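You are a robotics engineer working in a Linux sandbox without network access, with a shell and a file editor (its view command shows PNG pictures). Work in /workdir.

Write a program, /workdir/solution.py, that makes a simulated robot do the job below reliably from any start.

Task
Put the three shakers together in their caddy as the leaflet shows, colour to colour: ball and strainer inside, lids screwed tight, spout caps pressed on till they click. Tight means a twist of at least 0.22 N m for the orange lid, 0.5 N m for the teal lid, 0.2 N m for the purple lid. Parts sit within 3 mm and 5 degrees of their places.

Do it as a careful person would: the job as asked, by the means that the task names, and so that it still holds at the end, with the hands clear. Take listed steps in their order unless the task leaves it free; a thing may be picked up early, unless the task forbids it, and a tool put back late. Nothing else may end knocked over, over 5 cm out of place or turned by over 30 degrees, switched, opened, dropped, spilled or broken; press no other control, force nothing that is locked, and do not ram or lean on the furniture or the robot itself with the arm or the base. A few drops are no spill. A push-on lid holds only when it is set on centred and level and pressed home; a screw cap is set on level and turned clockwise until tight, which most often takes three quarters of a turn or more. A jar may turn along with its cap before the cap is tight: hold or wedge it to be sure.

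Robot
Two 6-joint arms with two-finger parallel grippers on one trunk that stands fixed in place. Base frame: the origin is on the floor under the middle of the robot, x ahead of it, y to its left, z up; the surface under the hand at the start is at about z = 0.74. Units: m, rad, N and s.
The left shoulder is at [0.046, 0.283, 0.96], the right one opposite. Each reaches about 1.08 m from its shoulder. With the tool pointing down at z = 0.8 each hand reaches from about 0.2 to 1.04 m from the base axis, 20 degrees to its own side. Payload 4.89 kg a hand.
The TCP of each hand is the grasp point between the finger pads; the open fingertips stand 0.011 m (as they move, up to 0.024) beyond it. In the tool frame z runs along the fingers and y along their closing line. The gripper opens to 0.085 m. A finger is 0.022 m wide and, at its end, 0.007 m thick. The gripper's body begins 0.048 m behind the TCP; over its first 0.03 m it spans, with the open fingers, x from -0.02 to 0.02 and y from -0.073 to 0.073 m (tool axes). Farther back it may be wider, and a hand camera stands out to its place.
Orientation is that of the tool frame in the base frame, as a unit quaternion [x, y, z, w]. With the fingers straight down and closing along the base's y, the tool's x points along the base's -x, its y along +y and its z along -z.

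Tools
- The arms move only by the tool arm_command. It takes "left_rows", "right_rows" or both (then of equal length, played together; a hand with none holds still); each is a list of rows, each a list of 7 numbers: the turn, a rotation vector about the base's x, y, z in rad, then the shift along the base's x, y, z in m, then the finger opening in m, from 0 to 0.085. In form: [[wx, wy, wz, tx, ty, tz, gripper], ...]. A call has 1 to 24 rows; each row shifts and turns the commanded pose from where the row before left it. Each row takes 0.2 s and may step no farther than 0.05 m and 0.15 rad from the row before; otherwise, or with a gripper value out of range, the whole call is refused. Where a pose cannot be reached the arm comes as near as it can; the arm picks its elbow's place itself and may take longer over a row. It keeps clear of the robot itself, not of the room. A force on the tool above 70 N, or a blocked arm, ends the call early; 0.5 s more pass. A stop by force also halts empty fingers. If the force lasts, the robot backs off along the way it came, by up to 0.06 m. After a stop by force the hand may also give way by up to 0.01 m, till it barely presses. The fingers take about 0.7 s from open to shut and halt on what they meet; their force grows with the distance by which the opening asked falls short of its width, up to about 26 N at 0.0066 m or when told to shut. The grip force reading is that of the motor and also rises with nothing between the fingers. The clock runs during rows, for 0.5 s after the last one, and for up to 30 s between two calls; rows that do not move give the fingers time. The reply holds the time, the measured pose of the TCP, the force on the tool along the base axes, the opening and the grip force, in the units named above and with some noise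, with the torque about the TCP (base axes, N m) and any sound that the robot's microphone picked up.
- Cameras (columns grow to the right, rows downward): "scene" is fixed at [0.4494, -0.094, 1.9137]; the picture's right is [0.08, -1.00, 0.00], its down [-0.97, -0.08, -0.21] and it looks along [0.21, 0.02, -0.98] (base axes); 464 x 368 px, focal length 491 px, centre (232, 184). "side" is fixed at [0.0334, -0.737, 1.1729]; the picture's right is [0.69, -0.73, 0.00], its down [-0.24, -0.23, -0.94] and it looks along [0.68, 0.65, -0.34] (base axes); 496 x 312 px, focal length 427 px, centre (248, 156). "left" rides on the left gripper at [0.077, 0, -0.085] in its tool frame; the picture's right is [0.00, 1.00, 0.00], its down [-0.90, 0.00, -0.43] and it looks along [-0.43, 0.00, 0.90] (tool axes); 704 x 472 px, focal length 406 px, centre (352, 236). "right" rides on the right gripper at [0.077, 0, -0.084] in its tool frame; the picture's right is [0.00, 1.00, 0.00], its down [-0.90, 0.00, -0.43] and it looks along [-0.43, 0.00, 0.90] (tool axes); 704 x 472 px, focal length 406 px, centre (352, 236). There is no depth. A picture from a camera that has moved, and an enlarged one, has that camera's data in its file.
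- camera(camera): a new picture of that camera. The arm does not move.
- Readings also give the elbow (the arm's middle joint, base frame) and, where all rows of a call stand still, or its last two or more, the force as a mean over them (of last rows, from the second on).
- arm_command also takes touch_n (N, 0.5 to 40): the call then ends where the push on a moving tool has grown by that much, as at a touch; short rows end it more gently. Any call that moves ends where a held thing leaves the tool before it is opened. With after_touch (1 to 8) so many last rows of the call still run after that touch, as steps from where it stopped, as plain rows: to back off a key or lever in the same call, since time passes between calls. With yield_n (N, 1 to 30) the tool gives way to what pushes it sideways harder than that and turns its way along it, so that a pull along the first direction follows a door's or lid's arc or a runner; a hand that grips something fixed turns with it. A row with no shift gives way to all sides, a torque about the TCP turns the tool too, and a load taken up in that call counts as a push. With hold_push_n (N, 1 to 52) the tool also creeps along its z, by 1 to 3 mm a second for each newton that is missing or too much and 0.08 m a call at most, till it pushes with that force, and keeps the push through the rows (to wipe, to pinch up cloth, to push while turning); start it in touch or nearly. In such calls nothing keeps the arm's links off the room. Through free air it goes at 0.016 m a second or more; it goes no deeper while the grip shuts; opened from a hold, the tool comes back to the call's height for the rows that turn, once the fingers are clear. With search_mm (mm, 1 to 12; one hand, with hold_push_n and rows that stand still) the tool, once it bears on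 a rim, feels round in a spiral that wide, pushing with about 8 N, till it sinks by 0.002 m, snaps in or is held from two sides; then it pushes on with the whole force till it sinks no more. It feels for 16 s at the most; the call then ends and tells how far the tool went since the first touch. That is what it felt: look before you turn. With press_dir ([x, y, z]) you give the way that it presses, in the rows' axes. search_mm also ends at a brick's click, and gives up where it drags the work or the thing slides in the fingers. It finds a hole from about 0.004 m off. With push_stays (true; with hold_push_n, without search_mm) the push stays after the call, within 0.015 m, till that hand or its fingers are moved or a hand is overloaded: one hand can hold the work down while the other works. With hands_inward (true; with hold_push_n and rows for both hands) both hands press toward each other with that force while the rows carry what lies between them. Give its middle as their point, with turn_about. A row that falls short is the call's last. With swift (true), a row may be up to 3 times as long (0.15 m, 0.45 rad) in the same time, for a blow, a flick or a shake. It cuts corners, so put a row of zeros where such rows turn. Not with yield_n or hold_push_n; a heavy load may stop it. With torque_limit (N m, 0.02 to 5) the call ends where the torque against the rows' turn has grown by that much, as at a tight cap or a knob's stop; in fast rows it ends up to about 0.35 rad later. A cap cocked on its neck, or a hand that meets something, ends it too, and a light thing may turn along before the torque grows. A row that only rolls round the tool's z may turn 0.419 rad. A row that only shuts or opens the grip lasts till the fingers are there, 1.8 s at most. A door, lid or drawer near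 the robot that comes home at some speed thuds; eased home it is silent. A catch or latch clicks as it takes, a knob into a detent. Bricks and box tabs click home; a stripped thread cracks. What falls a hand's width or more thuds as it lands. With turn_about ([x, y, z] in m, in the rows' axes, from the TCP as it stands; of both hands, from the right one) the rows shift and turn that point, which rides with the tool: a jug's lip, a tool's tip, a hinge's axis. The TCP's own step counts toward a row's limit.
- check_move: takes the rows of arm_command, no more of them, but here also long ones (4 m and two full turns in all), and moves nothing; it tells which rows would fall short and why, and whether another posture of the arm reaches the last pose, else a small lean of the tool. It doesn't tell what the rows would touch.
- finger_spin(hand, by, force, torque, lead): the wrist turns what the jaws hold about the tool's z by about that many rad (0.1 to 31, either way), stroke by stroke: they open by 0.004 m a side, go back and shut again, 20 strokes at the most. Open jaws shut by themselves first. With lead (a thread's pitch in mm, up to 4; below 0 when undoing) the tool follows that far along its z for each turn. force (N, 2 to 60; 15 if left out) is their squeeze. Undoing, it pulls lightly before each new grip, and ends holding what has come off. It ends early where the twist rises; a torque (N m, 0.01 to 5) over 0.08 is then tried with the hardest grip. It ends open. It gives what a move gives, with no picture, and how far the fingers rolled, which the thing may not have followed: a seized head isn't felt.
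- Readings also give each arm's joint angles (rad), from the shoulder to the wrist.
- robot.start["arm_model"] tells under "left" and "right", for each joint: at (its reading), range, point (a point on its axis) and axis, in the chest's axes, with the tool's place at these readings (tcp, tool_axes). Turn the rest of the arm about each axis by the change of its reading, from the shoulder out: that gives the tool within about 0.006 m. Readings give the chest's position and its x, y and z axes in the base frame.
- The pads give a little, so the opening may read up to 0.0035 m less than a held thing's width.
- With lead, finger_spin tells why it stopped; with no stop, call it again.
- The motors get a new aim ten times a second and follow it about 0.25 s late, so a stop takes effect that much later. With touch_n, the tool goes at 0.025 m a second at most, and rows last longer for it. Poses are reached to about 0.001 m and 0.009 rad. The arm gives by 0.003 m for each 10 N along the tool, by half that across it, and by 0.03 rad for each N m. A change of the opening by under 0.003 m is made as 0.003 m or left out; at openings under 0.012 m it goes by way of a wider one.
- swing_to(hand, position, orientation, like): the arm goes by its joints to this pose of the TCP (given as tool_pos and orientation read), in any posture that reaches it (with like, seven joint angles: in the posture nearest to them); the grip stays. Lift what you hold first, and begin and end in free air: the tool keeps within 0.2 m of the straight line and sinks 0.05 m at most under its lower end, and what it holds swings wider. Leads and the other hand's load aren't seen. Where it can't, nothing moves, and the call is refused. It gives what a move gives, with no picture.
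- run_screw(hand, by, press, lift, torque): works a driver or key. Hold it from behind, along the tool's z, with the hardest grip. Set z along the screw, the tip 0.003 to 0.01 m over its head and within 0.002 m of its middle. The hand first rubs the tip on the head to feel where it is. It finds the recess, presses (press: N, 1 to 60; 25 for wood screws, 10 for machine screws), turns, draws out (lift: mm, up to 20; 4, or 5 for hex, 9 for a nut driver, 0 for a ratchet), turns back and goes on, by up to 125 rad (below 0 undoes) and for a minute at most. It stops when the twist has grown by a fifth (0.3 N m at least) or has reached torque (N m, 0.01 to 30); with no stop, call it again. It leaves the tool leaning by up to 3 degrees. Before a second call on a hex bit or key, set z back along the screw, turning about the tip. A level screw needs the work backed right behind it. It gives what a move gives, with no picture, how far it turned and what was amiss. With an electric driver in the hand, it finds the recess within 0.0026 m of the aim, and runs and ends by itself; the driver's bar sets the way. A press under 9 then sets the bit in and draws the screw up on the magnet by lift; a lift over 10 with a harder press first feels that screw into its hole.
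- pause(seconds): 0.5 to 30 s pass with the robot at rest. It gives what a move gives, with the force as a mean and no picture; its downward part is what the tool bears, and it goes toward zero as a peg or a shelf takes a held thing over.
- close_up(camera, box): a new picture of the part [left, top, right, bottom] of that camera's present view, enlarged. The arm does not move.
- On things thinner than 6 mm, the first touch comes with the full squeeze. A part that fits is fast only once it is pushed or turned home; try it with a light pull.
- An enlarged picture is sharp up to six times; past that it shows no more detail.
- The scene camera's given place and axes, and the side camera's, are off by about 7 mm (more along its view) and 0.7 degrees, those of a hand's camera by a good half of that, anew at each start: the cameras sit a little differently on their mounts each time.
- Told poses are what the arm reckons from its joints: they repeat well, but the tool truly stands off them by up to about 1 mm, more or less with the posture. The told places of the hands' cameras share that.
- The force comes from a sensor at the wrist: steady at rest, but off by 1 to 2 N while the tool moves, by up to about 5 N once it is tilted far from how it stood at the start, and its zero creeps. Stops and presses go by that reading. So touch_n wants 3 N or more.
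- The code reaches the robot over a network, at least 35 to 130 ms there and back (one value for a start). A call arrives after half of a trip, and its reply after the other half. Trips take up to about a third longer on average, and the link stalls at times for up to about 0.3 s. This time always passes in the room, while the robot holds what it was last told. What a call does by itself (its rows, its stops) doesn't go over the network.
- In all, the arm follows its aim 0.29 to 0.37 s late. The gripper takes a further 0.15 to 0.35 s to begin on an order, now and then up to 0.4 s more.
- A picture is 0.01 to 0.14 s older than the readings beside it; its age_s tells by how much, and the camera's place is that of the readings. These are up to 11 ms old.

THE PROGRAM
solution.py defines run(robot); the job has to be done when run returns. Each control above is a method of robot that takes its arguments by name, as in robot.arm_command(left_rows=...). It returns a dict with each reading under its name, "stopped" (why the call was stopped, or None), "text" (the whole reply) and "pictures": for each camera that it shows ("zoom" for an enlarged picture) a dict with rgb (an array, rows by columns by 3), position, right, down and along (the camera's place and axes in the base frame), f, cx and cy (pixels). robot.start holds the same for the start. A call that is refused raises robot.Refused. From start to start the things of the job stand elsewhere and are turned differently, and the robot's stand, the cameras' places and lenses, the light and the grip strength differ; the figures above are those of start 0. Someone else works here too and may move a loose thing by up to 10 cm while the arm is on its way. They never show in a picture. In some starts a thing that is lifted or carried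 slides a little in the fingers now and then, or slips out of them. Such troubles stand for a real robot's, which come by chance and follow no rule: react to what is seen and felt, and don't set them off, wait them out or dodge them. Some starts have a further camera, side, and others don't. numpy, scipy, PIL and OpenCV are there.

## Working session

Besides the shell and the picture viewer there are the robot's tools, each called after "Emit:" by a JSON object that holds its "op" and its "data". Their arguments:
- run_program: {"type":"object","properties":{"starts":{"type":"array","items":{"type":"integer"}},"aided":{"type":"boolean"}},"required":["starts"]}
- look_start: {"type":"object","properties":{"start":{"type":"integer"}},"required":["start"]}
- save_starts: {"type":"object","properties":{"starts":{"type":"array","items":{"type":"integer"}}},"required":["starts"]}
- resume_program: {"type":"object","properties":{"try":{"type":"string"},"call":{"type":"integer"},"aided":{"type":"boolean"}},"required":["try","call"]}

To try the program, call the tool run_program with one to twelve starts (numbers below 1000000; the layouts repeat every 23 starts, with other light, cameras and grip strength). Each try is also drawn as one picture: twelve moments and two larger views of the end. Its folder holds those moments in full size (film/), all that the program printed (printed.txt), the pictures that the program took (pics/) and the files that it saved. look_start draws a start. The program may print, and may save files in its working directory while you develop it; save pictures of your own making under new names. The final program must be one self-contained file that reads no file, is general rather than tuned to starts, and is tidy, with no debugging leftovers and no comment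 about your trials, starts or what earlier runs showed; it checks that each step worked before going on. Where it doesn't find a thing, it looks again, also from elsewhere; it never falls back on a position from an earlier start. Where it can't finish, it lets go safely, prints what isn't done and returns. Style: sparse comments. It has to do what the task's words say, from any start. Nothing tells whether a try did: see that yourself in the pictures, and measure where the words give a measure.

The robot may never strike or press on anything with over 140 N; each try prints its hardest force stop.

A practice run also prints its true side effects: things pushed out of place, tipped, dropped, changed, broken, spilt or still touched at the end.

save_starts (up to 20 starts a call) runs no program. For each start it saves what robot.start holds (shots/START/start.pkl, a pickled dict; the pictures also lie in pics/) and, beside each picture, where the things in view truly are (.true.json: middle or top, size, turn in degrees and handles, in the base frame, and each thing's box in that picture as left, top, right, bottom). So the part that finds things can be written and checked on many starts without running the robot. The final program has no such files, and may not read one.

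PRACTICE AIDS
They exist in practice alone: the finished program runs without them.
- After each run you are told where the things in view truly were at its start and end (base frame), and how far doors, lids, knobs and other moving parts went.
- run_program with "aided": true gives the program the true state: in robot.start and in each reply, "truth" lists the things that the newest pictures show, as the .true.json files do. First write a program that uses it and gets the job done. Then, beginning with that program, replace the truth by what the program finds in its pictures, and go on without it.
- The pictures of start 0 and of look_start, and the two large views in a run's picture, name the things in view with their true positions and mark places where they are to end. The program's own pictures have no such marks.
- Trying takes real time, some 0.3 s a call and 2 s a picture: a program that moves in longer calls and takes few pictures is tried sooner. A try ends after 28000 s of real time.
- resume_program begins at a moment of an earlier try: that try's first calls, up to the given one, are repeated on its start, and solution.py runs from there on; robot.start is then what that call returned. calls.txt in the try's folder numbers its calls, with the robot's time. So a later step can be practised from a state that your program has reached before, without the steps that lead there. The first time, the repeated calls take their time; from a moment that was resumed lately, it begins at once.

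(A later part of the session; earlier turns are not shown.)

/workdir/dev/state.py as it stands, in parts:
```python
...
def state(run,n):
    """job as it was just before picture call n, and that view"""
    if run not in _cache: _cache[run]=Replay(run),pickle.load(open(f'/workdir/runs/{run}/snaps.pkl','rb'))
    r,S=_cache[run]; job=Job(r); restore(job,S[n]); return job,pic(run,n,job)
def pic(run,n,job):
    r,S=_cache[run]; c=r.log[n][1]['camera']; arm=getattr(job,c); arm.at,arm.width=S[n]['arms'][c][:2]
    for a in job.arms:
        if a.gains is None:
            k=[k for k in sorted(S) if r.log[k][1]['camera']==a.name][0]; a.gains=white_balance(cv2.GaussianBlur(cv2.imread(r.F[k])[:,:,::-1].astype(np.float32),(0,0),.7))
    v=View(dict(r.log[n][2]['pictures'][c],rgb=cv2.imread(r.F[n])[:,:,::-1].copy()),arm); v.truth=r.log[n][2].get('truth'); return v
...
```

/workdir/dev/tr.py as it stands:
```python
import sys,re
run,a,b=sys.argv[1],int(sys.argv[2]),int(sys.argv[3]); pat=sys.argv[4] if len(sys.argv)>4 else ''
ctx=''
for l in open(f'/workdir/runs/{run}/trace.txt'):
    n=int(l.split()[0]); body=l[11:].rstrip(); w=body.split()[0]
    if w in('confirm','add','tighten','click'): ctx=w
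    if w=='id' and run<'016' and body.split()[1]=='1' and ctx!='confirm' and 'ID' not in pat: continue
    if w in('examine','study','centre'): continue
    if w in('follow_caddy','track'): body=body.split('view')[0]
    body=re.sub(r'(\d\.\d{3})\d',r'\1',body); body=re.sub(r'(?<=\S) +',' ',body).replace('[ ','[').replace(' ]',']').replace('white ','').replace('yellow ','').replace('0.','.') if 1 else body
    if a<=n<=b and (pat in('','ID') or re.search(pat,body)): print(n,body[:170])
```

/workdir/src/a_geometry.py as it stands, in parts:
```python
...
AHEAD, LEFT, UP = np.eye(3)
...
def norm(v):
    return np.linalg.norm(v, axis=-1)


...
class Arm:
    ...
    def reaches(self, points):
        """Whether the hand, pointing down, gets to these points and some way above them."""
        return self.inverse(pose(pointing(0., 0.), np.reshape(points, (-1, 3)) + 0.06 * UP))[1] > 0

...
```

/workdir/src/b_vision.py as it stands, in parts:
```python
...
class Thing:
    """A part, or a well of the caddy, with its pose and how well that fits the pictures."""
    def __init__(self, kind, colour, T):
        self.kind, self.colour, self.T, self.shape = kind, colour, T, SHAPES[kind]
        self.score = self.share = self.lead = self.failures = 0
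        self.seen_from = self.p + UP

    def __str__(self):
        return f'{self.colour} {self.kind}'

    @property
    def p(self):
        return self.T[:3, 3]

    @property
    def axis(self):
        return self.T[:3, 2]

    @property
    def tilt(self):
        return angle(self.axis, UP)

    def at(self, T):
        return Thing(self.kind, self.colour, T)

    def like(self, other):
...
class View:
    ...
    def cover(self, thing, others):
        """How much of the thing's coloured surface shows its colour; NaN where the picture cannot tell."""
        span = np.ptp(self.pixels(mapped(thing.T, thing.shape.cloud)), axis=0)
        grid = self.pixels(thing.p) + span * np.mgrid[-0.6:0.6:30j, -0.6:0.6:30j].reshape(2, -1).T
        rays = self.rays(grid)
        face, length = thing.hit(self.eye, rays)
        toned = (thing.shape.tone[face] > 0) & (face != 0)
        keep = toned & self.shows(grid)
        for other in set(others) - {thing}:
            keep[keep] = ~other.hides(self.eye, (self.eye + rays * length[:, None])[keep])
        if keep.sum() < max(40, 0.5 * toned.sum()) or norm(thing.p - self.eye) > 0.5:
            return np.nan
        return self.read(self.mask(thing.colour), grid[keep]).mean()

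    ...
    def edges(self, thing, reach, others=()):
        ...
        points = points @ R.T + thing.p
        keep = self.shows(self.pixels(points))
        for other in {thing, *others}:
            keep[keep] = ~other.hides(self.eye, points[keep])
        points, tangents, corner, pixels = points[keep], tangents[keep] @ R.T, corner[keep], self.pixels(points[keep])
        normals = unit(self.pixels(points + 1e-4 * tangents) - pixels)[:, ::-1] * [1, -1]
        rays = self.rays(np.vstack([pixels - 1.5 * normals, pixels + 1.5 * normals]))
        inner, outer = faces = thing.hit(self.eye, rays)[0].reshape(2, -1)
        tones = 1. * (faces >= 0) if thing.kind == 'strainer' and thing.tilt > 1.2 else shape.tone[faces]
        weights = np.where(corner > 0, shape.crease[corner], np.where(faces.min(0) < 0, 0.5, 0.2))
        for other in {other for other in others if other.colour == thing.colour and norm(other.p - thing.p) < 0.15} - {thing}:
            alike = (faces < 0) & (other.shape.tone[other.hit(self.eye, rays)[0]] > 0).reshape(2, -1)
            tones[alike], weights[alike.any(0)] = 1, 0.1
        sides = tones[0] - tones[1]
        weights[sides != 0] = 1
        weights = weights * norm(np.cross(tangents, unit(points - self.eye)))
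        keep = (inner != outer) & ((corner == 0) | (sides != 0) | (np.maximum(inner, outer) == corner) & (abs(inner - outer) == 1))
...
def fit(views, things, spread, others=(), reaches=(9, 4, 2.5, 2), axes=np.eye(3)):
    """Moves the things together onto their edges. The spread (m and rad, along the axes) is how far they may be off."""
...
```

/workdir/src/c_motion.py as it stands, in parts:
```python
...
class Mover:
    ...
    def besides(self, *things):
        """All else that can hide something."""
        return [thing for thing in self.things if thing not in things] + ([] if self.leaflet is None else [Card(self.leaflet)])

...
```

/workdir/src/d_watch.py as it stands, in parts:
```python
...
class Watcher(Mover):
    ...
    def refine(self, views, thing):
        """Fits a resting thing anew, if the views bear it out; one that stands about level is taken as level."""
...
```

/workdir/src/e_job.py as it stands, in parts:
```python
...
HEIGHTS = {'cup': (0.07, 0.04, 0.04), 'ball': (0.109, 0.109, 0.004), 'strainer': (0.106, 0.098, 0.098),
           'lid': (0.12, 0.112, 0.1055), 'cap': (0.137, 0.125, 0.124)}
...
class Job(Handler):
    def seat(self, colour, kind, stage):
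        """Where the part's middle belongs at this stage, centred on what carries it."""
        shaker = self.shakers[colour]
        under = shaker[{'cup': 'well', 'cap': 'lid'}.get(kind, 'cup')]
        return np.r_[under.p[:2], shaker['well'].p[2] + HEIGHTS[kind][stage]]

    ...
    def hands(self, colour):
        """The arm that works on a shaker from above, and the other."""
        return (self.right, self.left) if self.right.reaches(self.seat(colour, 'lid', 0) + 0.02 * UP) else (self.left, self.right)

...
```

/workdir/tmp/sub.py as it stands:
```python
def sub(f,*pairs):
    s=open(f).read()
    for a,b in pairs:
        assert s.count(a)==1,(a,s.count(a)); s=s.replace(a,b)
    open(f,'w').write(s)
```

```bash
cd /workdir; cat src/d_watch.py; cat build.sh; cat dev/tail.py; cat dev/state.py; cat tmp/sub.py
```

```text
# ---------------------------------------------------------------- keeping track

PARTS = ('cup', 'ball', 'strainer', 'lid', 'cap')
PLAIN = {'ball': 'yellow', 'strainer': 'white'}
SURE = 0.55


class Watcher(Mover):
    """Finds the caddy and the loose parts, and notices when they have moved."""

    def __init__(self, robot):
        super().__init__(robot)
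        self.absent, self.last_seen = set(), None

    def photo(self, arm):
        return View(self.robot.camera(camera=arm.name)['pictures'][arm.name], arm)

    def look(self, arm, target, distance, heading, pitch, floor=0.):
        goal = self.viewpoint(arm, np.array(target), distance, heading, pitch, floor)
        if goal is None:
            return None
        self.travel(arm, goal)
        if not arm.held:
            self.grip(arm, OPEN)
        return self.photo(arm)

    def looks(self, arm, target, directions, floor=0.):
        """Views of the target from those of the directions (distance, heading, pitch) that the hand can reach."""
        return filter(None, (self.look(arm, target, *direction, floor) for direction in directions))

    def on_mat(self, x, y):
        return mapped(self.mat, np.array([[x, y, MAT]]))[0]

    def locate_caddy(self, arm):
        group = self.caddy or [Thing('well', colour, pose(p=[0, WELL_SPACING * (1 - i), WELL_HEIGHT])) for i, colour in enumerate(COLOURS)]
        first = self.caddy[1].p if self.shakers else np.array([0.65, 0, MAT])
        for pitch, shift in itertools.product((30, 15), ((0, 0), (0, -0.2), (0, 0.2), (0.12, 0), (-0.15, 0))):
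            view = self.look(arm, first + [*shift, 0], 0.45, 0, pitch, OVERHEAD)
            if view and find_caddy(view, group):
                self.shakers = self.shakers or {well.colour: {'well': well} for well in group}
                return view
        raise Trouble('the caddy is not to be seen')

    def track(self, view, colour, *others):
        """Fits a shaker, or the wells while it has no cup, anew to a view. False if it is not about where it was."""
        shaker = self.shakers[colour]
        group = [shaker[kind] for kind in PARTS if kind in shaker and kind != 'ball'] or self.caddy[:3]
        trial = [thing.at(thing.T) for thing in group]
        share = fit([view], trial, (0.004, 0.004, 1e-4, 1e-4, 1e-4, 0.02), [*others, *self.besides(*group)])
        if share < 0.34 or norm((trial[0].p - shaker['well'].p)[:2]) > 0.005 and 'cup' in shaker:
            return False
        for thing, found in zip(group, trial):
            thing.T = pose(found.T[:3, :3], [*found.p[:2], thing.p[2]])
        return True

    def survey(self):
        views = [self.locate_caddy(self.right)]
        self.mat = pose(p=self.caddy[1].p * [1, 1, 0])
        self.leaflet = shifted(self.mat, 0.15 * AHEAD)
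        for arm in (self.right, self.left):
            for _ in range(3):
                sides = list(self.looks(arm, self.caddy[1].p + 0.015 * UP, ((0.27, 0, 45), (0.26, -80, 25), (0.24, 0, 10), (0.26, 80, 25)), OVERHEAD))
                if len(sides) > 2 and calibrate(arm, sides, self.caddy) > 0.4:
                    break
                arm.mount = np.zeros(6)
                self.locate_caddy(arm)
            else:
                raise Trouble(f'the {arm.name} camera cannot be checked against the caddy')
            for x in (0.2, -0.09):
                views += self.looks(arm, self.on_mat(x, 0.3 * arm.side), [(0.43, 0, 36)], OVERHEAD)
        views[0].place()
        self.mat = find_mat(views, self.mat)
        self.leaflet = find_leaflet(views, self.mat @ pose(p=0.16 * AHEAD))
        for view in views:
            self.notice(view)
        return True

    def possible(self, eye, p):
        """Whether a thing could lie at p and be seen from the eye: on the table, and not behind the leaflet."""
        x, y, z = mapped(np.linalg.inv(self.mat), p[None])[0]
        card = Card(self.leaflet)
        depth, across, _ = mapped(card.inverse, p[None])[0]
        covered = depth > 0 and abs(across) < LEAFLET_SIZE[0] or card.hides(eye, p[None])[0]
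        return abs(x + 0.015) < 0.41 and abs(y) < 0.61 and z > TABLE and not covered

    def candidates(self, view, pixels, colour):
        if not any(self.possible(view.eye, view.ground(pixels.mean(0), z)) for z in (0.755, 0.82)):
            return []
        found = [(overlap, thing) for overlap, thing in guesses(view, pixels, colour) if self.possible(view.eye, thing.p)]
        return [thing for overlap, thing in found[:10] if overlap > max(0.3, found[0][0] - 0.25)]

    def forget(self, thing):
        self.loose = [other for other in self.loose if other is not thing]
        self.last_seen = thing.p

    def mind_caddy(self, view):
        if any(view.cover(well, self.besides()) < 0.3 for well in self.caddy[:3]):
            find_caddy(view, self.caddy)

    def notice(self, view):
        """Brings the caddy and the loose things up to date with a view."""
        self.mind_caddy(view)
        covers = {thing: view.cover(thing, self.besides()) for thing in self.loose}
        for thing in [thing for thing in covers if covers[thing] < 0.15]:
            self.forget(thing)
        doubtful = [thing for thing in self.loose if covers[thing] < 0.55]
        for colour in KINDS:
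            for pixels in view.patches(colour, [thing for thing in self.things if thing not in doubtful]):
                candidates = self.candidates(view, pixels, colour)
                thing = candidates and identify([view], candidates, self.besides(*doubtful))
                if not thing or thing.share < SURE + 0.05 * (colour == 'white') or thing.score < 4 or not self.possible(view.eye, thing.p):
                    continue
                if any(norm(thing.p - other.p) < 0.022 or colour in COLOURS and thing.like(other) and other in self.caddy
                       for other in self.things if other not in doubtful):
                    continue
                old = next((other for other in doubtful if other.colour == colour and norm(thing.p - other.p) < 0.04), None)
                if old:
                    doubtful.remove(old)
                    old.kind, old.shape, old.T = thing.kind, thing.shape, thing.T
                else:
                    thing.seen_from = view.eye
                    self.loose = [other for other in self.loose if not thing.explains(other)] + [thing]

    def missing(self):
        """The parts, as kind, colour and number, that are neither in place nor known to lie anywhere."""
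        wanted = [(kind, PLAIN.get(kind, colour)) for kind in PARTS for colour in COLOURS]
        have = [(thing.kind, thing.colour) for thing in self.things]
        return {(*part, n) for part in wanted for n in range(wanted.count(part) - have.count(part))}

    def search(self):
        """Looks over the table, from where a thing was last seen outward, until every part is known."""
        places = [(x, y) for x in (-0.3, -0.15, -0.02, 0.11, 0.27) for y in (-0.46, -0.24, 0, 0.24, 0.46) if x < 0.2 or y]
        near = self.caddy[1].p if self.last_seen is None else self.last_seen
        places.sort(key=lambda place: norm(self.on_mat(*place) - near))
        for (swing, pitch), (x, y) in itertools.product(((0, 20), (-70, 30)), places):
            if self.missing() <= self.absent:
                break
            arm = self.left if y > 0 else self.right
            for view in self.looks(arm, self.on_mat(x, y), [(0.34, swing * arm.side, pitch)], OVERHEAD):
                self.notice(view)
        self.absent = self.missing()

    def study(self, arm, thing):
        """Looks at a loose thing from several sides until its pose is sure, and gives the views."""
        views, kind, distance = [], thing.kind, 0.21 + thing.shape.half
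        for view in self.looks(arm, thing.p, [(distance, *way) for way in ((45, 40), (-45, 40), (0, 20), (100, 40), (-100, 40), (0, 55))]):
            self.notice(view)
            if thing not in self.loose or thing.kind != kind:
                raise Trouble(f'the {thing.colour} {kind} is not where it was')
            views.append(view)
            if len(views) < 2:
                continue
            patches = view.patches(thing.colour, [other for other in self.things if other is not thing])
            rivals = [rival for pixels in patches for rival in self.candidates(view, pixels, thing.colour) if norm(rival.p - thing.p) < 0.04]
            best = identify(views, [thing.at(thing.T), *rivals], self.besides(thing))
            if best.share < SURE + 0.05:
                best = identify(views, [best, *(best.at(frame(best.p, axis)) for axis in STANCES[best.kind])], self.besides(thing))
            thing.share = best.share * best.like(thing)
            if thing.share > SURE:
                thing.T = best.T
                if best.lead > 5:
                    break
        if len(views) < 2 or thing.share < SURE:
            self.forget(thing)
            raise Trouble(f'what looked like a {thing} is none')
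        for other in self.loose:
            if other is not thing and norm(other.p - thing.p) < 0.12:
                self.refine(views, other)
        return views

    def refine(self, views, thing):
        """Fits a resting thing anew, if the views bear it out; one that stands about level is taken as level."""
        trial, others = thing.at(thing.T), self.besides(thing)
        if fit(views, [trial], (0.004, 0.004, 0.003, 0.15, 0.15, 0.15), others) < 0.5:
            return False
        if thing.kind == 'ball' or trial.tilt * trial.shape.radius < 0.0012:
            trial.T = pose(p=trial.p)
            fit(views, [trial], (0.004, 0.004, 0.003, 1e-4, 1e-4, 1e-4), others, (2.5, 2))
        thing.T = trial.T
        return True

    def examine(self, arm, view):
        """Measures how the held thing sits between the fingers, and gives it in the room's frame."""
        trials = [arm.held.at(arm.at @ shifted(arm.held.T, slide * UP)) for slide in (0, 0, -0.004, 0.004, -0.008, -0.012)]
        for trial, reaches in zip(trials, [(30, 16, 8, 4, 2.5, 2)] + [(8, 4, 2.5, 2)] * 5):
            fit([view], [trial], (0.003, 0.0007, 0.003, 0.02, 0.1, 0.02), (), reaches, arm.at[:3, :3])
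        thing = max(trials, key=lambda trial: trial.share)
        if thing.share < 0.3:
            raise Trouble(f'the {thing} is not seen well in the hand')
        if thing.kind == 'ball':
            thing.T = frame(thing.p, -arm.at[:3, 2])
        arm.held.T = np.linalg.inv(arm.at) @ thing.T
        return thing
#!/bin/bash
cd /workdir
cat src/a_geometry.py src/b_vision.py src/c_motion.py src/d_watch.py src/e_job.py > solution.py
[ "$1" = final ] || cat dev/tail.py ${2:-} >> solution.py
python -m py_compile solution.py && python -m pyflakes solution.py 2>/dev/null; wc -l solution.py


import sys, pickle, time, traceback, functools
np.set_printoptions(precision=4, suppress=True, linewidth=200)
TRACE, DEPTH, REC = [], [0], [None]

def pack(r):
    r = dict(r); r['pictures'] = {k: {a: b for a, b in v.items() if a != 'rgb'} for k, v in r.get('pictures', {}).items()}
    return r

class Recorder:
    def __init__(s, robot):
        s.r, s.start, s.Refused, s.log, s.t, s.truth = robot, robot.start, robot.Refused, [('start', {}, pack(robot.start))], 0, None
    def __getattr__(s, name):
        def call(**k):
            try: r = getattr(s.r, name)(**k)
            except s.r.Refused as e:
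                s.log.append((name, k, str(e))); raise
            s.log.append((name, k, pack(r))); s.t = r.get('t', s.t); s.truth = r.get('truth') or s.truth
            if r.get('stopped'): note('   STOP', r['stopped'][:110])
            if 'heard' in r['text']: note('   HEARD', r['text'].split('heard')[1][:50].replace('\n', ' '))
            return r
        return call

def note(*a):
    TRACE.append(f'{len(REC[0].log) - 1:4d} {REC[0].t:6.1f} ' + '  ' * DEPTH[0] + ' '.join(map(str, a)))

def show(x):
    if isinstance(x, Thing):
        s = f'<{x} {x.p} tilt {np.degrees(x.tilt):.1f} sh {x.share:.2f}'
        near = [t for t in REC[0].truth or () if x.kind in t['name'].split()[-1] and norm(x.p - t['centre']) < .03]
        if near: s += f' err {np.round(1000 * (x.p - near[0]["centre"]), 1)} ttilt {near[0]["tilt"]}'
        return s + '>'
    if isinstance(x, Arm): return x.name
    if isinstance(x, View): return 'view'
    if isinstance(x, np.ndarray) and x.shape == (4, 4): return f'T{x[:3, 3]} z{np.round(x[:3, 2], 2)} y{np.round(x[:3, 1], 2)}'
    if isinstance(x, (list, tuple)): return '[' + ', '.join(map(show, x)) + ']'
    if isinstance(x, float): return f'{x:.4f}'
    return str(x)

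def traced(cls, name, result=True):
    f = getattr(cls, name)
    def g(self, *a, **k):
        note(name, *map(show, a)); DEPTH[0] += 1
        try:
            r = f(self, *a, **k)
            if r is not None and result: note('->', show(r))
            if name in ('survey', 'search'):
                if name == 'survey': note('mat', show(self.mat), 'leaflet', show(self.leaflet), 'mounts', self.left.mount, self.right.mount); [note(show(t)) for t in self.things]
                else: note('absent', self.absent)
            if name in ('study',): note('=', show(a[-1]))
            return r
        except Trouble as e:
            if not hasattr(e, 'seen'): e.seen = 1; note('!!!', e)
            raise
        finally: DEPTH[0] -= 1
    setattr(cls, name, g)

for name in TRACED if 'TRACED' in globals() else 'survey locate_caddy study examine pick set_down add aim lower press confirm centre run_down hold_cup twist tighten click track nudge forget'.split():
    if hasattr(Job, name): traced(Job, name, name != 'study')

_identify = identify
def identify(views, *a):
    best = _identify(views, *a)
    if DEPTH[0] and sys._getframe(1).f_code.co_name in ('confirm', 'study'): note('id', len(views), show(best), f'lead {best.lead:.0f}')
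    return best


SNAPS = {}
def snapshot(job):
    t = lambda x: x and (x.kind, x.colour, x.T.copy(), x.share, x.failures)
    return dict(shakers={c: {k: t(x) if isinstance(x, Thing) else x for k, x in s.items()} for c, s in job.shakers.items()}, loose=[t(x) for x in job.loose],
                mat=job.mat, leaflet=job.leaflet, arms={a.name: (a.at.copy(), a.width, a.opening, a.mount.copy(), t(a.held)) for a in job.arms}, gains={a.name: a.gains for a in job.arms})
def restore(job, s, poses=True):
    def t(x):
        if not x: return x
        y = Thing(*x[:3]); y.share, y.failures = x[3:]; return y
    job.shakers = {c: {k: t(x) if isinstance(x, tuple) else x for k, x in d.items()} for c, d in s['shakers'].items()}
    job.loose, job.mat, job.leaflet = [t(x) for x in s['loose']], s['mat'], s['leaflet']
    for a in job.arms:
        at, width, a.opening, a.mount, held = s['arms'][a.name]; a.held = t(held)
        if poses: a.at, a.width = at, width
        a.gains = s.get('gains', {}).get(a.name)
_photo = Job.photo
def photo(self, arm):
    SNAPS[len(REC[0].log)] = snapshot(self); return _photo(self, arm)
Job.photo = photo

main = run
def run(robot):
    rec = REC[0] = Recorder(robot); t0, c0 = time.time(), time.process_time()
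    try: main(rec)
    except Exception: print(traceback.format_exc()[-1500:])
    print(f'[sim {rec.t:.0f} s, calls {len(rec.log)}, pictures {sum(x[0] == "camera" for x in rec.log)}, real {time.time() - t0:.0f} s, cpu {time.process_time() - c0:.0f} s]')
    if 'REPLAY' not in globals():
        open('trace.txt', 'w').write('\n'.join(TRACE) + '\n'); pickle.dump(rec.log, open('log.pkl', 'wb')); pickle.dump(SNAPS, open('snaps.pkl', 'wb'))
import sys, time; sys.path.insert(0,'/workdir/dev')
from replay import *
from data import src
np.set_printoptions(precision=4,suppress=True,linewidth=200)
exec(src('a_geometry','b_vision','c_motion','d_watch','e_job'))
exec(open('/workdir/dev/snap_code.py').read().split('_photo =')[0]); draw=drawer(globals())
_cache={}
def state(run,n):
    """job as it was just before picture call n, and that view"""
    if run not in _cache: _cache[run]=Replay(run),pickle.load(open(f'/workdir/runs/{run}/snaps.pkl','rb'))
    r,S=_cache[run]; job=Job(r); restore(job,S[n]); return job,pic(run,n,job)
def pic(run,n,job):
    r,S=_cache[run]; c=r.log[n][1]['camera']; arm=getattr(job,c); arm.at,arm.width=S[n]['arms'][c][:2]
    for a in job.arms:
        if a.gains is None:
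            k=[k for k in sorted(S) if r.log[k][1]['camera']==a.name][0]; a.gains=white_balance(cv2.GaussianBlur(cv2.imread(r.F[k])[:,:,::-1].astype(np.float32),(0,0),.7))
    v=View(dict(r.log[n][2]['pictures'][c],rgb=cv2.imread(r.F[n])[:,:,::-1].copy()),arm); v.truth=r.log[n][2].get('truth'); return v
def shots(run):
    return sorted(pickle.load(open(f'/workdir/runs/{run}/snaps.pkl','rb')))
def out(ims,cols): sheet(ims,'/workdir/tmp/a.png',cols)
def sub(f,*pairs):
    s=open(f).read()
    for a,b in pairs:
        assert s.count(a)==1,(a,s.count(a)); s=s.replace(a,b)
    open(f,'w').write(s)
```

```bash
cd /workdir; cat > tmp/e1.py <<'E'
import sys; sys.path.insert(0,'/workdir/tmp')
from sub import sub
sub('src/e_job.py',("        return (self.right, self.left) if self.right.reaches(self.seat(colour, 'lid', 0) + 0.02 * UP) else (self.left, self.right)",
"        over = self.shakers[colour]['well'].p + (HEIGHTS['lid'][0] + 0.02) * UP\n        return (self.right, self.left) if self.right.reaches(over) else (self.left, self.right)"))
E
python tmp/e1.py; ./build.sh; python dev/tr.py 021_start251 230 330 | cut -c1-200; cat dev/pics.py; cat dev/data.py | head -60
```

```text
1584 solution.py
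231      forget <strainer [.468 .004 .751] tilt .0 sh .81>
232    aim left purple
234        -> <strainer [.679 -.215 .905] tilt 1.2 sh .63>
234      track 
234        -> True
234      -> True
234    lower left purple
236         STOP stopped in row 7 (left hand): the force on the tool changed by as much as was asked; the commanded pose now li
236      -> True
238    confirm left purple strainer
241      id 1 <strainer [.643 -.215 .867] tilt 1.0 sh .68> lead 35
241      -> True
241    -> True
241  add strainer [orange, teal]
241    pick left <strainer [.713 .252 .757] tilt 2.4 sh .81>
245        id 2 <strainer [.710 .251 .758] tilt 1.0 sh .77> lead 83
245        = <strainer [.710 .251 .758] tilt 1.0 sh .77>
251      forget <strainer [.710 .252 .759] tilt .0 sh .77>
252    aim left teal
254        -> <strainer [.679 -.120 .905] tilt 1.6 sh .65>
254      track 
254        -> True
254      -> True
254    lower left teal
256         STOP stopped in row 7 (left hand): the force on the tool changed by as much as was asked; the commanded pose now li
256      -> True
258    confirm left teal strainer
261      id 1 <strainer [.641 -.120 .868] tilt 2.8 sh .60> lead 23
261      -> True
261    -> True
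261  add strainer [orange]
261    pick left <strainer [.950 .254 .753] tilt 15.5 sh .62>
265        id 2 <strainer [.952 .254 .752] tilt 149.4 sh .61> lead 23
265        = <strainer [.952 .254 .752] tilt 149.4 sh .61>
268      forget <strainer [.952 .254 .752] tilt 149.4 sh .61>
268      !!! the strainer has moved
268  add strainer [orange]
268    confirm right orange strainer
271      id 1 <strainer [.644 -.025 .868] tilt 7.6 sh .34> lead -15
273      id 2 <strainer [.644 -.025 .866] tilt 1.1 sh .40> lead -14
275      id 3 <strainer [.645 -.025 .865] tilt 1.2 sh .38> lead -28
275      -> False
279    pick left <strainer [.948 .256 .755] tilt 149.7 sh .61>
283        id 2 <strainer [.952 .255 .752] tilt 149.4 sh .65> lead 28
283        = <strainer [.952 .255 .752] tilt 149.4 sh .65>
286      forget <strainer [.952 .255 .752] tilt 149.4 sh .65>
286      !!! the strainer has moved
286  add strainer [orange]
286    confirm right orange strainer
289      id 1 <strainer [.644 -.025 .869] tilt 7.4 sh .35> lead -14
291      id 2 <strainer [.645 -.025 .866] tilt 1.1 sh .40> lead -15
293      id 3 <strainer [.645 -.024 .865] tilt 1.4 sh .38> lead -27
293      -> False
297    pick left <strainer [.950 .255 .754] tilt 15.1 sh .62>
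301        id 2 <strainer [.952 .255 .752] tilt 149.4 sh .63> lead 26
301        = <strainer [.952 .255 .752] tilt 149.4 sh .63>
304      forget <strainer [.952 .255 .752] tilt 149.4 sh .63>
304      !!! the strainer has moved
304  add strainer [orange]
304    confirm right orange strainer
307      id 1 <strainer [.644 -.025 .869] tilt 7.4 sh .35> lead -14
309      id 2 <strainer [.644 -.025 .866] tilt 1.0 sh .40> lead -13
311      id 3 <strainer [.645 -.024 .865] tilt 1.4 sh .36> lead -37
311      -> False
315    pick left <strainer [.950 .255 .753] tilt 149.9 sh .63>
319        id 2 <strainer [.952 .255 .752] tilt 149.3 sh .64> lead 28
319        = <strainer [.952 .255 .752] tilt 149.3 sh .64>
322      forget <strainer [.952 .255 .752] tilt 149.3 sh .64>
322      !!! the strainer has moved
322  add strainer [orange]
322    confirm right orange strainer
325      id 1 <strainer [.644 -.025 .869] tilt 7.2 sh .35> lead -14
327      id 2 <strainer [.645 -.025 .866] tilt 1.0 sh .40> lead -14
329      id 3 <strainer [.645 -.024 .865] tilt 1.4 sh .36> lead -38
329      -> False
import sys, glob, cv2, json, os, numpy as np
sys.path.insert(0,'/workdir'); from dump import sheet
def files(run):
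    F=sorted((f for f in glob.glob(f'/workdir/runs/{run}/pics/*.png') if not os.path.basename(f).startswith('000')), key=lambda f:int(os.path.basename(f).split('_')[0]))
    C=[int(l.split()[0]) for l in open(f'/workdir/runs/{run}/calls.txt') if 'camera' in l]
    return dict(zip(C[::-1],F[::-1]))
if __name__=='__main__':
    run=sys.argv[1]; cols=int(sys.argv[2]); sc=float(sys.argv[3]); ims=[]; crop=None; F=files(run)
    for a in sys.argv[4:]:
        if a.startswith('crop='): crop=list(map(int,a[5:].split(','))); continue
        for n in ([k for k in sorted(F) if int(a.split('-')[0])<=k<=int(a.split('-')[1])] if '-' in a else [int(a)]):
            im=cv2.imread(F[n])[:,:,::-1]
            if crop: im=im[crop[1]:crop[3],crop[0]:crop[2]]
            im=cv2.resize(im,None,fx=sc,fy=sc,interpolation=cv2.INTER_AREA if sc<1 else cv2.INTER_CUBIC)
            cv2.putText(im,str(n),(3,14),0,.5,(255,0,0),1,cv2.LINE_AA); ims.append(im)
    sheet(ims,'/workdir/tmp/a.png',cols)
import pickle, glob, cv2, numpy as np, sys
sys.path.insert(0,'/workdir'); sys.path.insert(0,'/workdir/dev')
from dump import sheet
from lay import layout
np.set_printoptions(precision=4,suppress=True,linewidth=200)
RUNS={int(f.split('start')[1].split('/')[0]):f for f in sorted(glob.glob('/workdir/runs/01[234]_start*/log.pkl'))}
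def load(k):
    L=pickle.load(open(RUNS.get(k,k),'rb'))
    for l in L: l['pic']['rgb']=cv2.imdecode(l['pic']['rgb'],1)
    return L
def src(*names):
    return ''.join(open(f'/workdir/src/{n}.py').read() for n in names)
```

```bash
cd /workdir; python dev/pics.py 021_start251 3 0.7 263 265 268; cat > tmp/t9.py <<'E'
import sys; sys.path.insert(0,'/workdir/dev')
from state import *
run='021_start251'
for n in (263,265,268):
    job,v=state(run,n)
    for t in job.loose:
        if t.kind=='strainer': print(n,t.p,np.degrees(t.tilt),v.cover(t,job.besides()))
job,v=state(run,268); t=[t for t in job.loose if t.kind=='strainer'][0]
views=[pic(run,n,job) for n in (263,265,268)]
print(job.refine(views,t),t.p,np.degrees(t.tilt))
tr=t.at(t.T); print([fit([w],[t.at(t.T)],(0.004, 0.004, 0.003, 0.15, 0.15, 0.15),job.besides(t)) for w in views])
E
python tmp/t9.py
```

```text
263 [0.9509 0.2544 0.7538] 150.4888392468414 nan
265 [0.9509 0.2544 0.7538] 150.4888392468414 nan
268 [0.9527 0.2549 0.7521] 149.4047435906346 0.07692307692307693
True [0.9529 0.2551 0.7518] 149.66747448260918
[np.float64(0.6532310532582835), np.float64(0.6089506705041575), np.float64(0.4864985399744036)]
```

View /workdir/tmp/a.png

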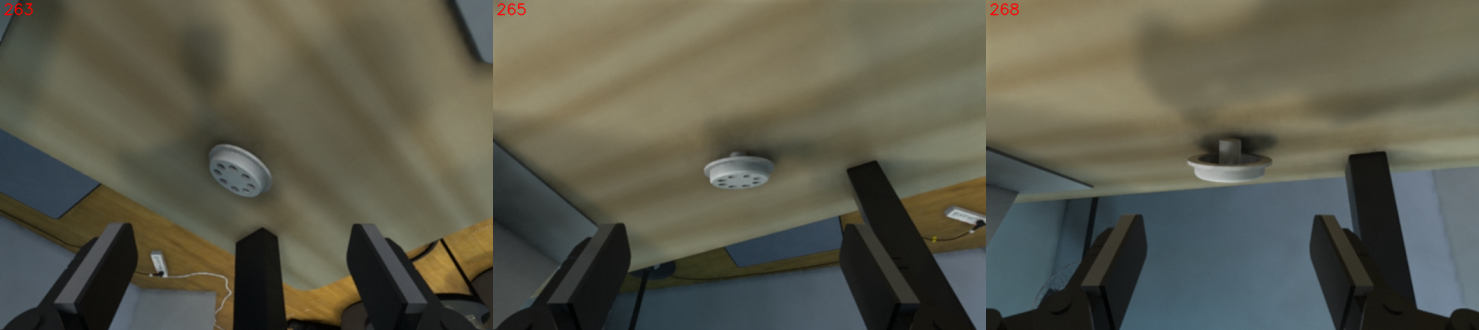

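```bash
cd /workdir; cat > tmp/e1.py <<'E'
import sys; sys.path.insert(0,'/workdir/tmp')
from sub import sub
sub('src/b_vision.py',
("""    def at(self, T):
        return Thing(self.kind, self.colour, T)
""","""    @property
    def overturned(self):
        \"\"\"Whether this is a strainer on its head, whose white faces then lie in shadow.\"\"\"
        return self.kind == 'strainer' and self.tilt > 1.2

    def at(self, T):
        return Thing(self.kind, self.colour, T)
"""),
("if thing.kind == 'strainer' and thing.tilt > 1.2 else","if thing.overturned else"),
("or norm(thing.p - self.eye) > 0.5:","or norm(thing.p - self.eye) > 0.5 or thing.overturned:"))
E
python tmp/e1.py; ./build.sh; python dev/tr.py 021_start234 0 900 '!!!|nudge|forget|STOP|set_down|pick' | cut -c1-170
```

```text
1589 solution.py
28    pick left <purple cup [.663 .118 .797] tilt .7 sh .76>
38      forget <purple cup [.659 .117 .802] tilt .0 sh .77>
43         STOP stopped in row 14 (left hand): the force on the tool changed by as much as was asked; the commanded pose now l
48    pick left <orange cup [.640 .307 .798] tilt .7 sh .81>
58      forget <orange cup [.636 .303 .802] tilt .0 sh .76>
63         STOP stopped in row 14 (left hand): the force on the tool changed by as much as was asked; the commanded pose now l
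68    pick left <teal cup [.522 .435 .795] tilt 1.1 sh .77>
78      forget <teal cup [.522 .435 .794] tilt .0 sh .68>
84         STOP stopped in row 14 (left hand): the force on the tool changed by as much as was asked; the commanded pose now l
89    pick right <ball [.542 -.251 .758] tilt .0 sh .85>
100      forget <ball [.540 -.248 .763] tilt .0 sh .84>
110    pick left <ball [.679 -.033 .758] tilt .0 sh .89>
121      forget <ball [.676 -.032 .762] tilt .0 sh .84>
131    pick right <ball [.590 -.452 .760] tilt .0 sh .86>
142      forget <ball [.584 -.451 .767] tilt .0 sh .81>
152    pick left <strainer [.528 .308 .758] tilt .0 sh .91>
163      forget <strainer [.528 .309 .759] tilt .0 sh .86>
168         STOP stopped in row 7 (left hand): the force on the tool changed by as much as was asked; the commanded pose now li
173    pick left <strainer [.53 .115 .757] tilt .7 sh .95>
183      forget <strainer [.528 .114 .758] tilt .0 sh .86>
185         STOP stopped in row 11 (left hand): the held thing left the tool; the commanded pose is now the measured one
185      !!! the left arm stopped in row 11 (left hand): the held thing left the tool; the commanded pose is now the measured one
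186    pick left <strainer [.477 -.049 .759] tilt 1.7 sh .95>
197      forget <strainer [.476 -.049 .759] tilt .0 sh .84>
202         STOP stopped in row 7 (left hand): the force on the tool changed by as much as was asked; the commanded pose now li
207    pick right <strainer [.948 -.455 .756] tilt 154.8 sh .63>
221        forget <strainer [.948 -.455 .756] tilt 154.8 sh .16>
221        !!! what looked like a strainer is none
241    pick left <strainer [.750 .034 .758] tilt 21.0 sh .81>
252      forget <strainer [.749 .034 .757] tilt 2.9 sh .80>
257         STOP stopped in row 7 (left hand): the force on the tool changed by as much as was asked; the commanded pose now li
262    pick right <teal lid [.687 -.275 .771] tilt .6 sh .87>
270      !!! there is no room to grasp the teal lid
270    pick right <purple lid [.397 -.261 .763] tilt .2 sh .85>
281      forget <purple lid [.397 -.261 .762] tilt .0 sh .83>
286         STOP stopped in row 7 (right hand): the force on the tool changed by as much as was asked; the commanded pose now l
291    pick right <orange lid [.733 -.525 .767] tilt 8.9 sh .86>
301      forget <orange lid [.734 -.525 .766] tilt 8.6 sh .88>
307         STOP stopped in row 7 (right hand): the force on the tool changed by as much as was asked; the commanded pose now l
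312    pick right <teal lid [.671 -.315 .770] tilt .4 sh .79>
314        forget <teal lid [.687 -.275 .770] tilt .0 sh .84>
322      forget <teal lid [.662 -.338 .770] tilt .0 sh .82>
327         STOP stopped in row 7 (right hand): the force on the tool changed by as much as was asked; the commanded pose now l
514    pick right <teal cap [.549 -.354 .756] tilt .0 sh .85>
526      forget <teal cap [.549 -.355 .757] tilt .0 sh .77>
531         STOP stopped in row 8 (right hand): the force on the tool changed by as much as was asked; the commanded pose now l
541    pick right <purple cap [.601 -.240 .757] tilt .0 sh .88>
551      forget <purple cap [.600 -.241 .757] tilt .0 sh .86>
556         STOP stopped in row 3 (right hand): the force on the tool changed by as much as was asked; the commanded pose now l
561         STOP stopped in row 8 (right hand): the force on the tool changed by as much as was asked; the commanded pose now l
571    pick right <orange cap [.755 -.393 .752] tilt 158.7 sh .76>
581      forget <orange cap [.755 -.393 .753] tilt 23.5 sh .84>
587         STOP stopped in row 8 (right hand): the force on the tool changed by as much as was asked; the commanded pose now l
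```

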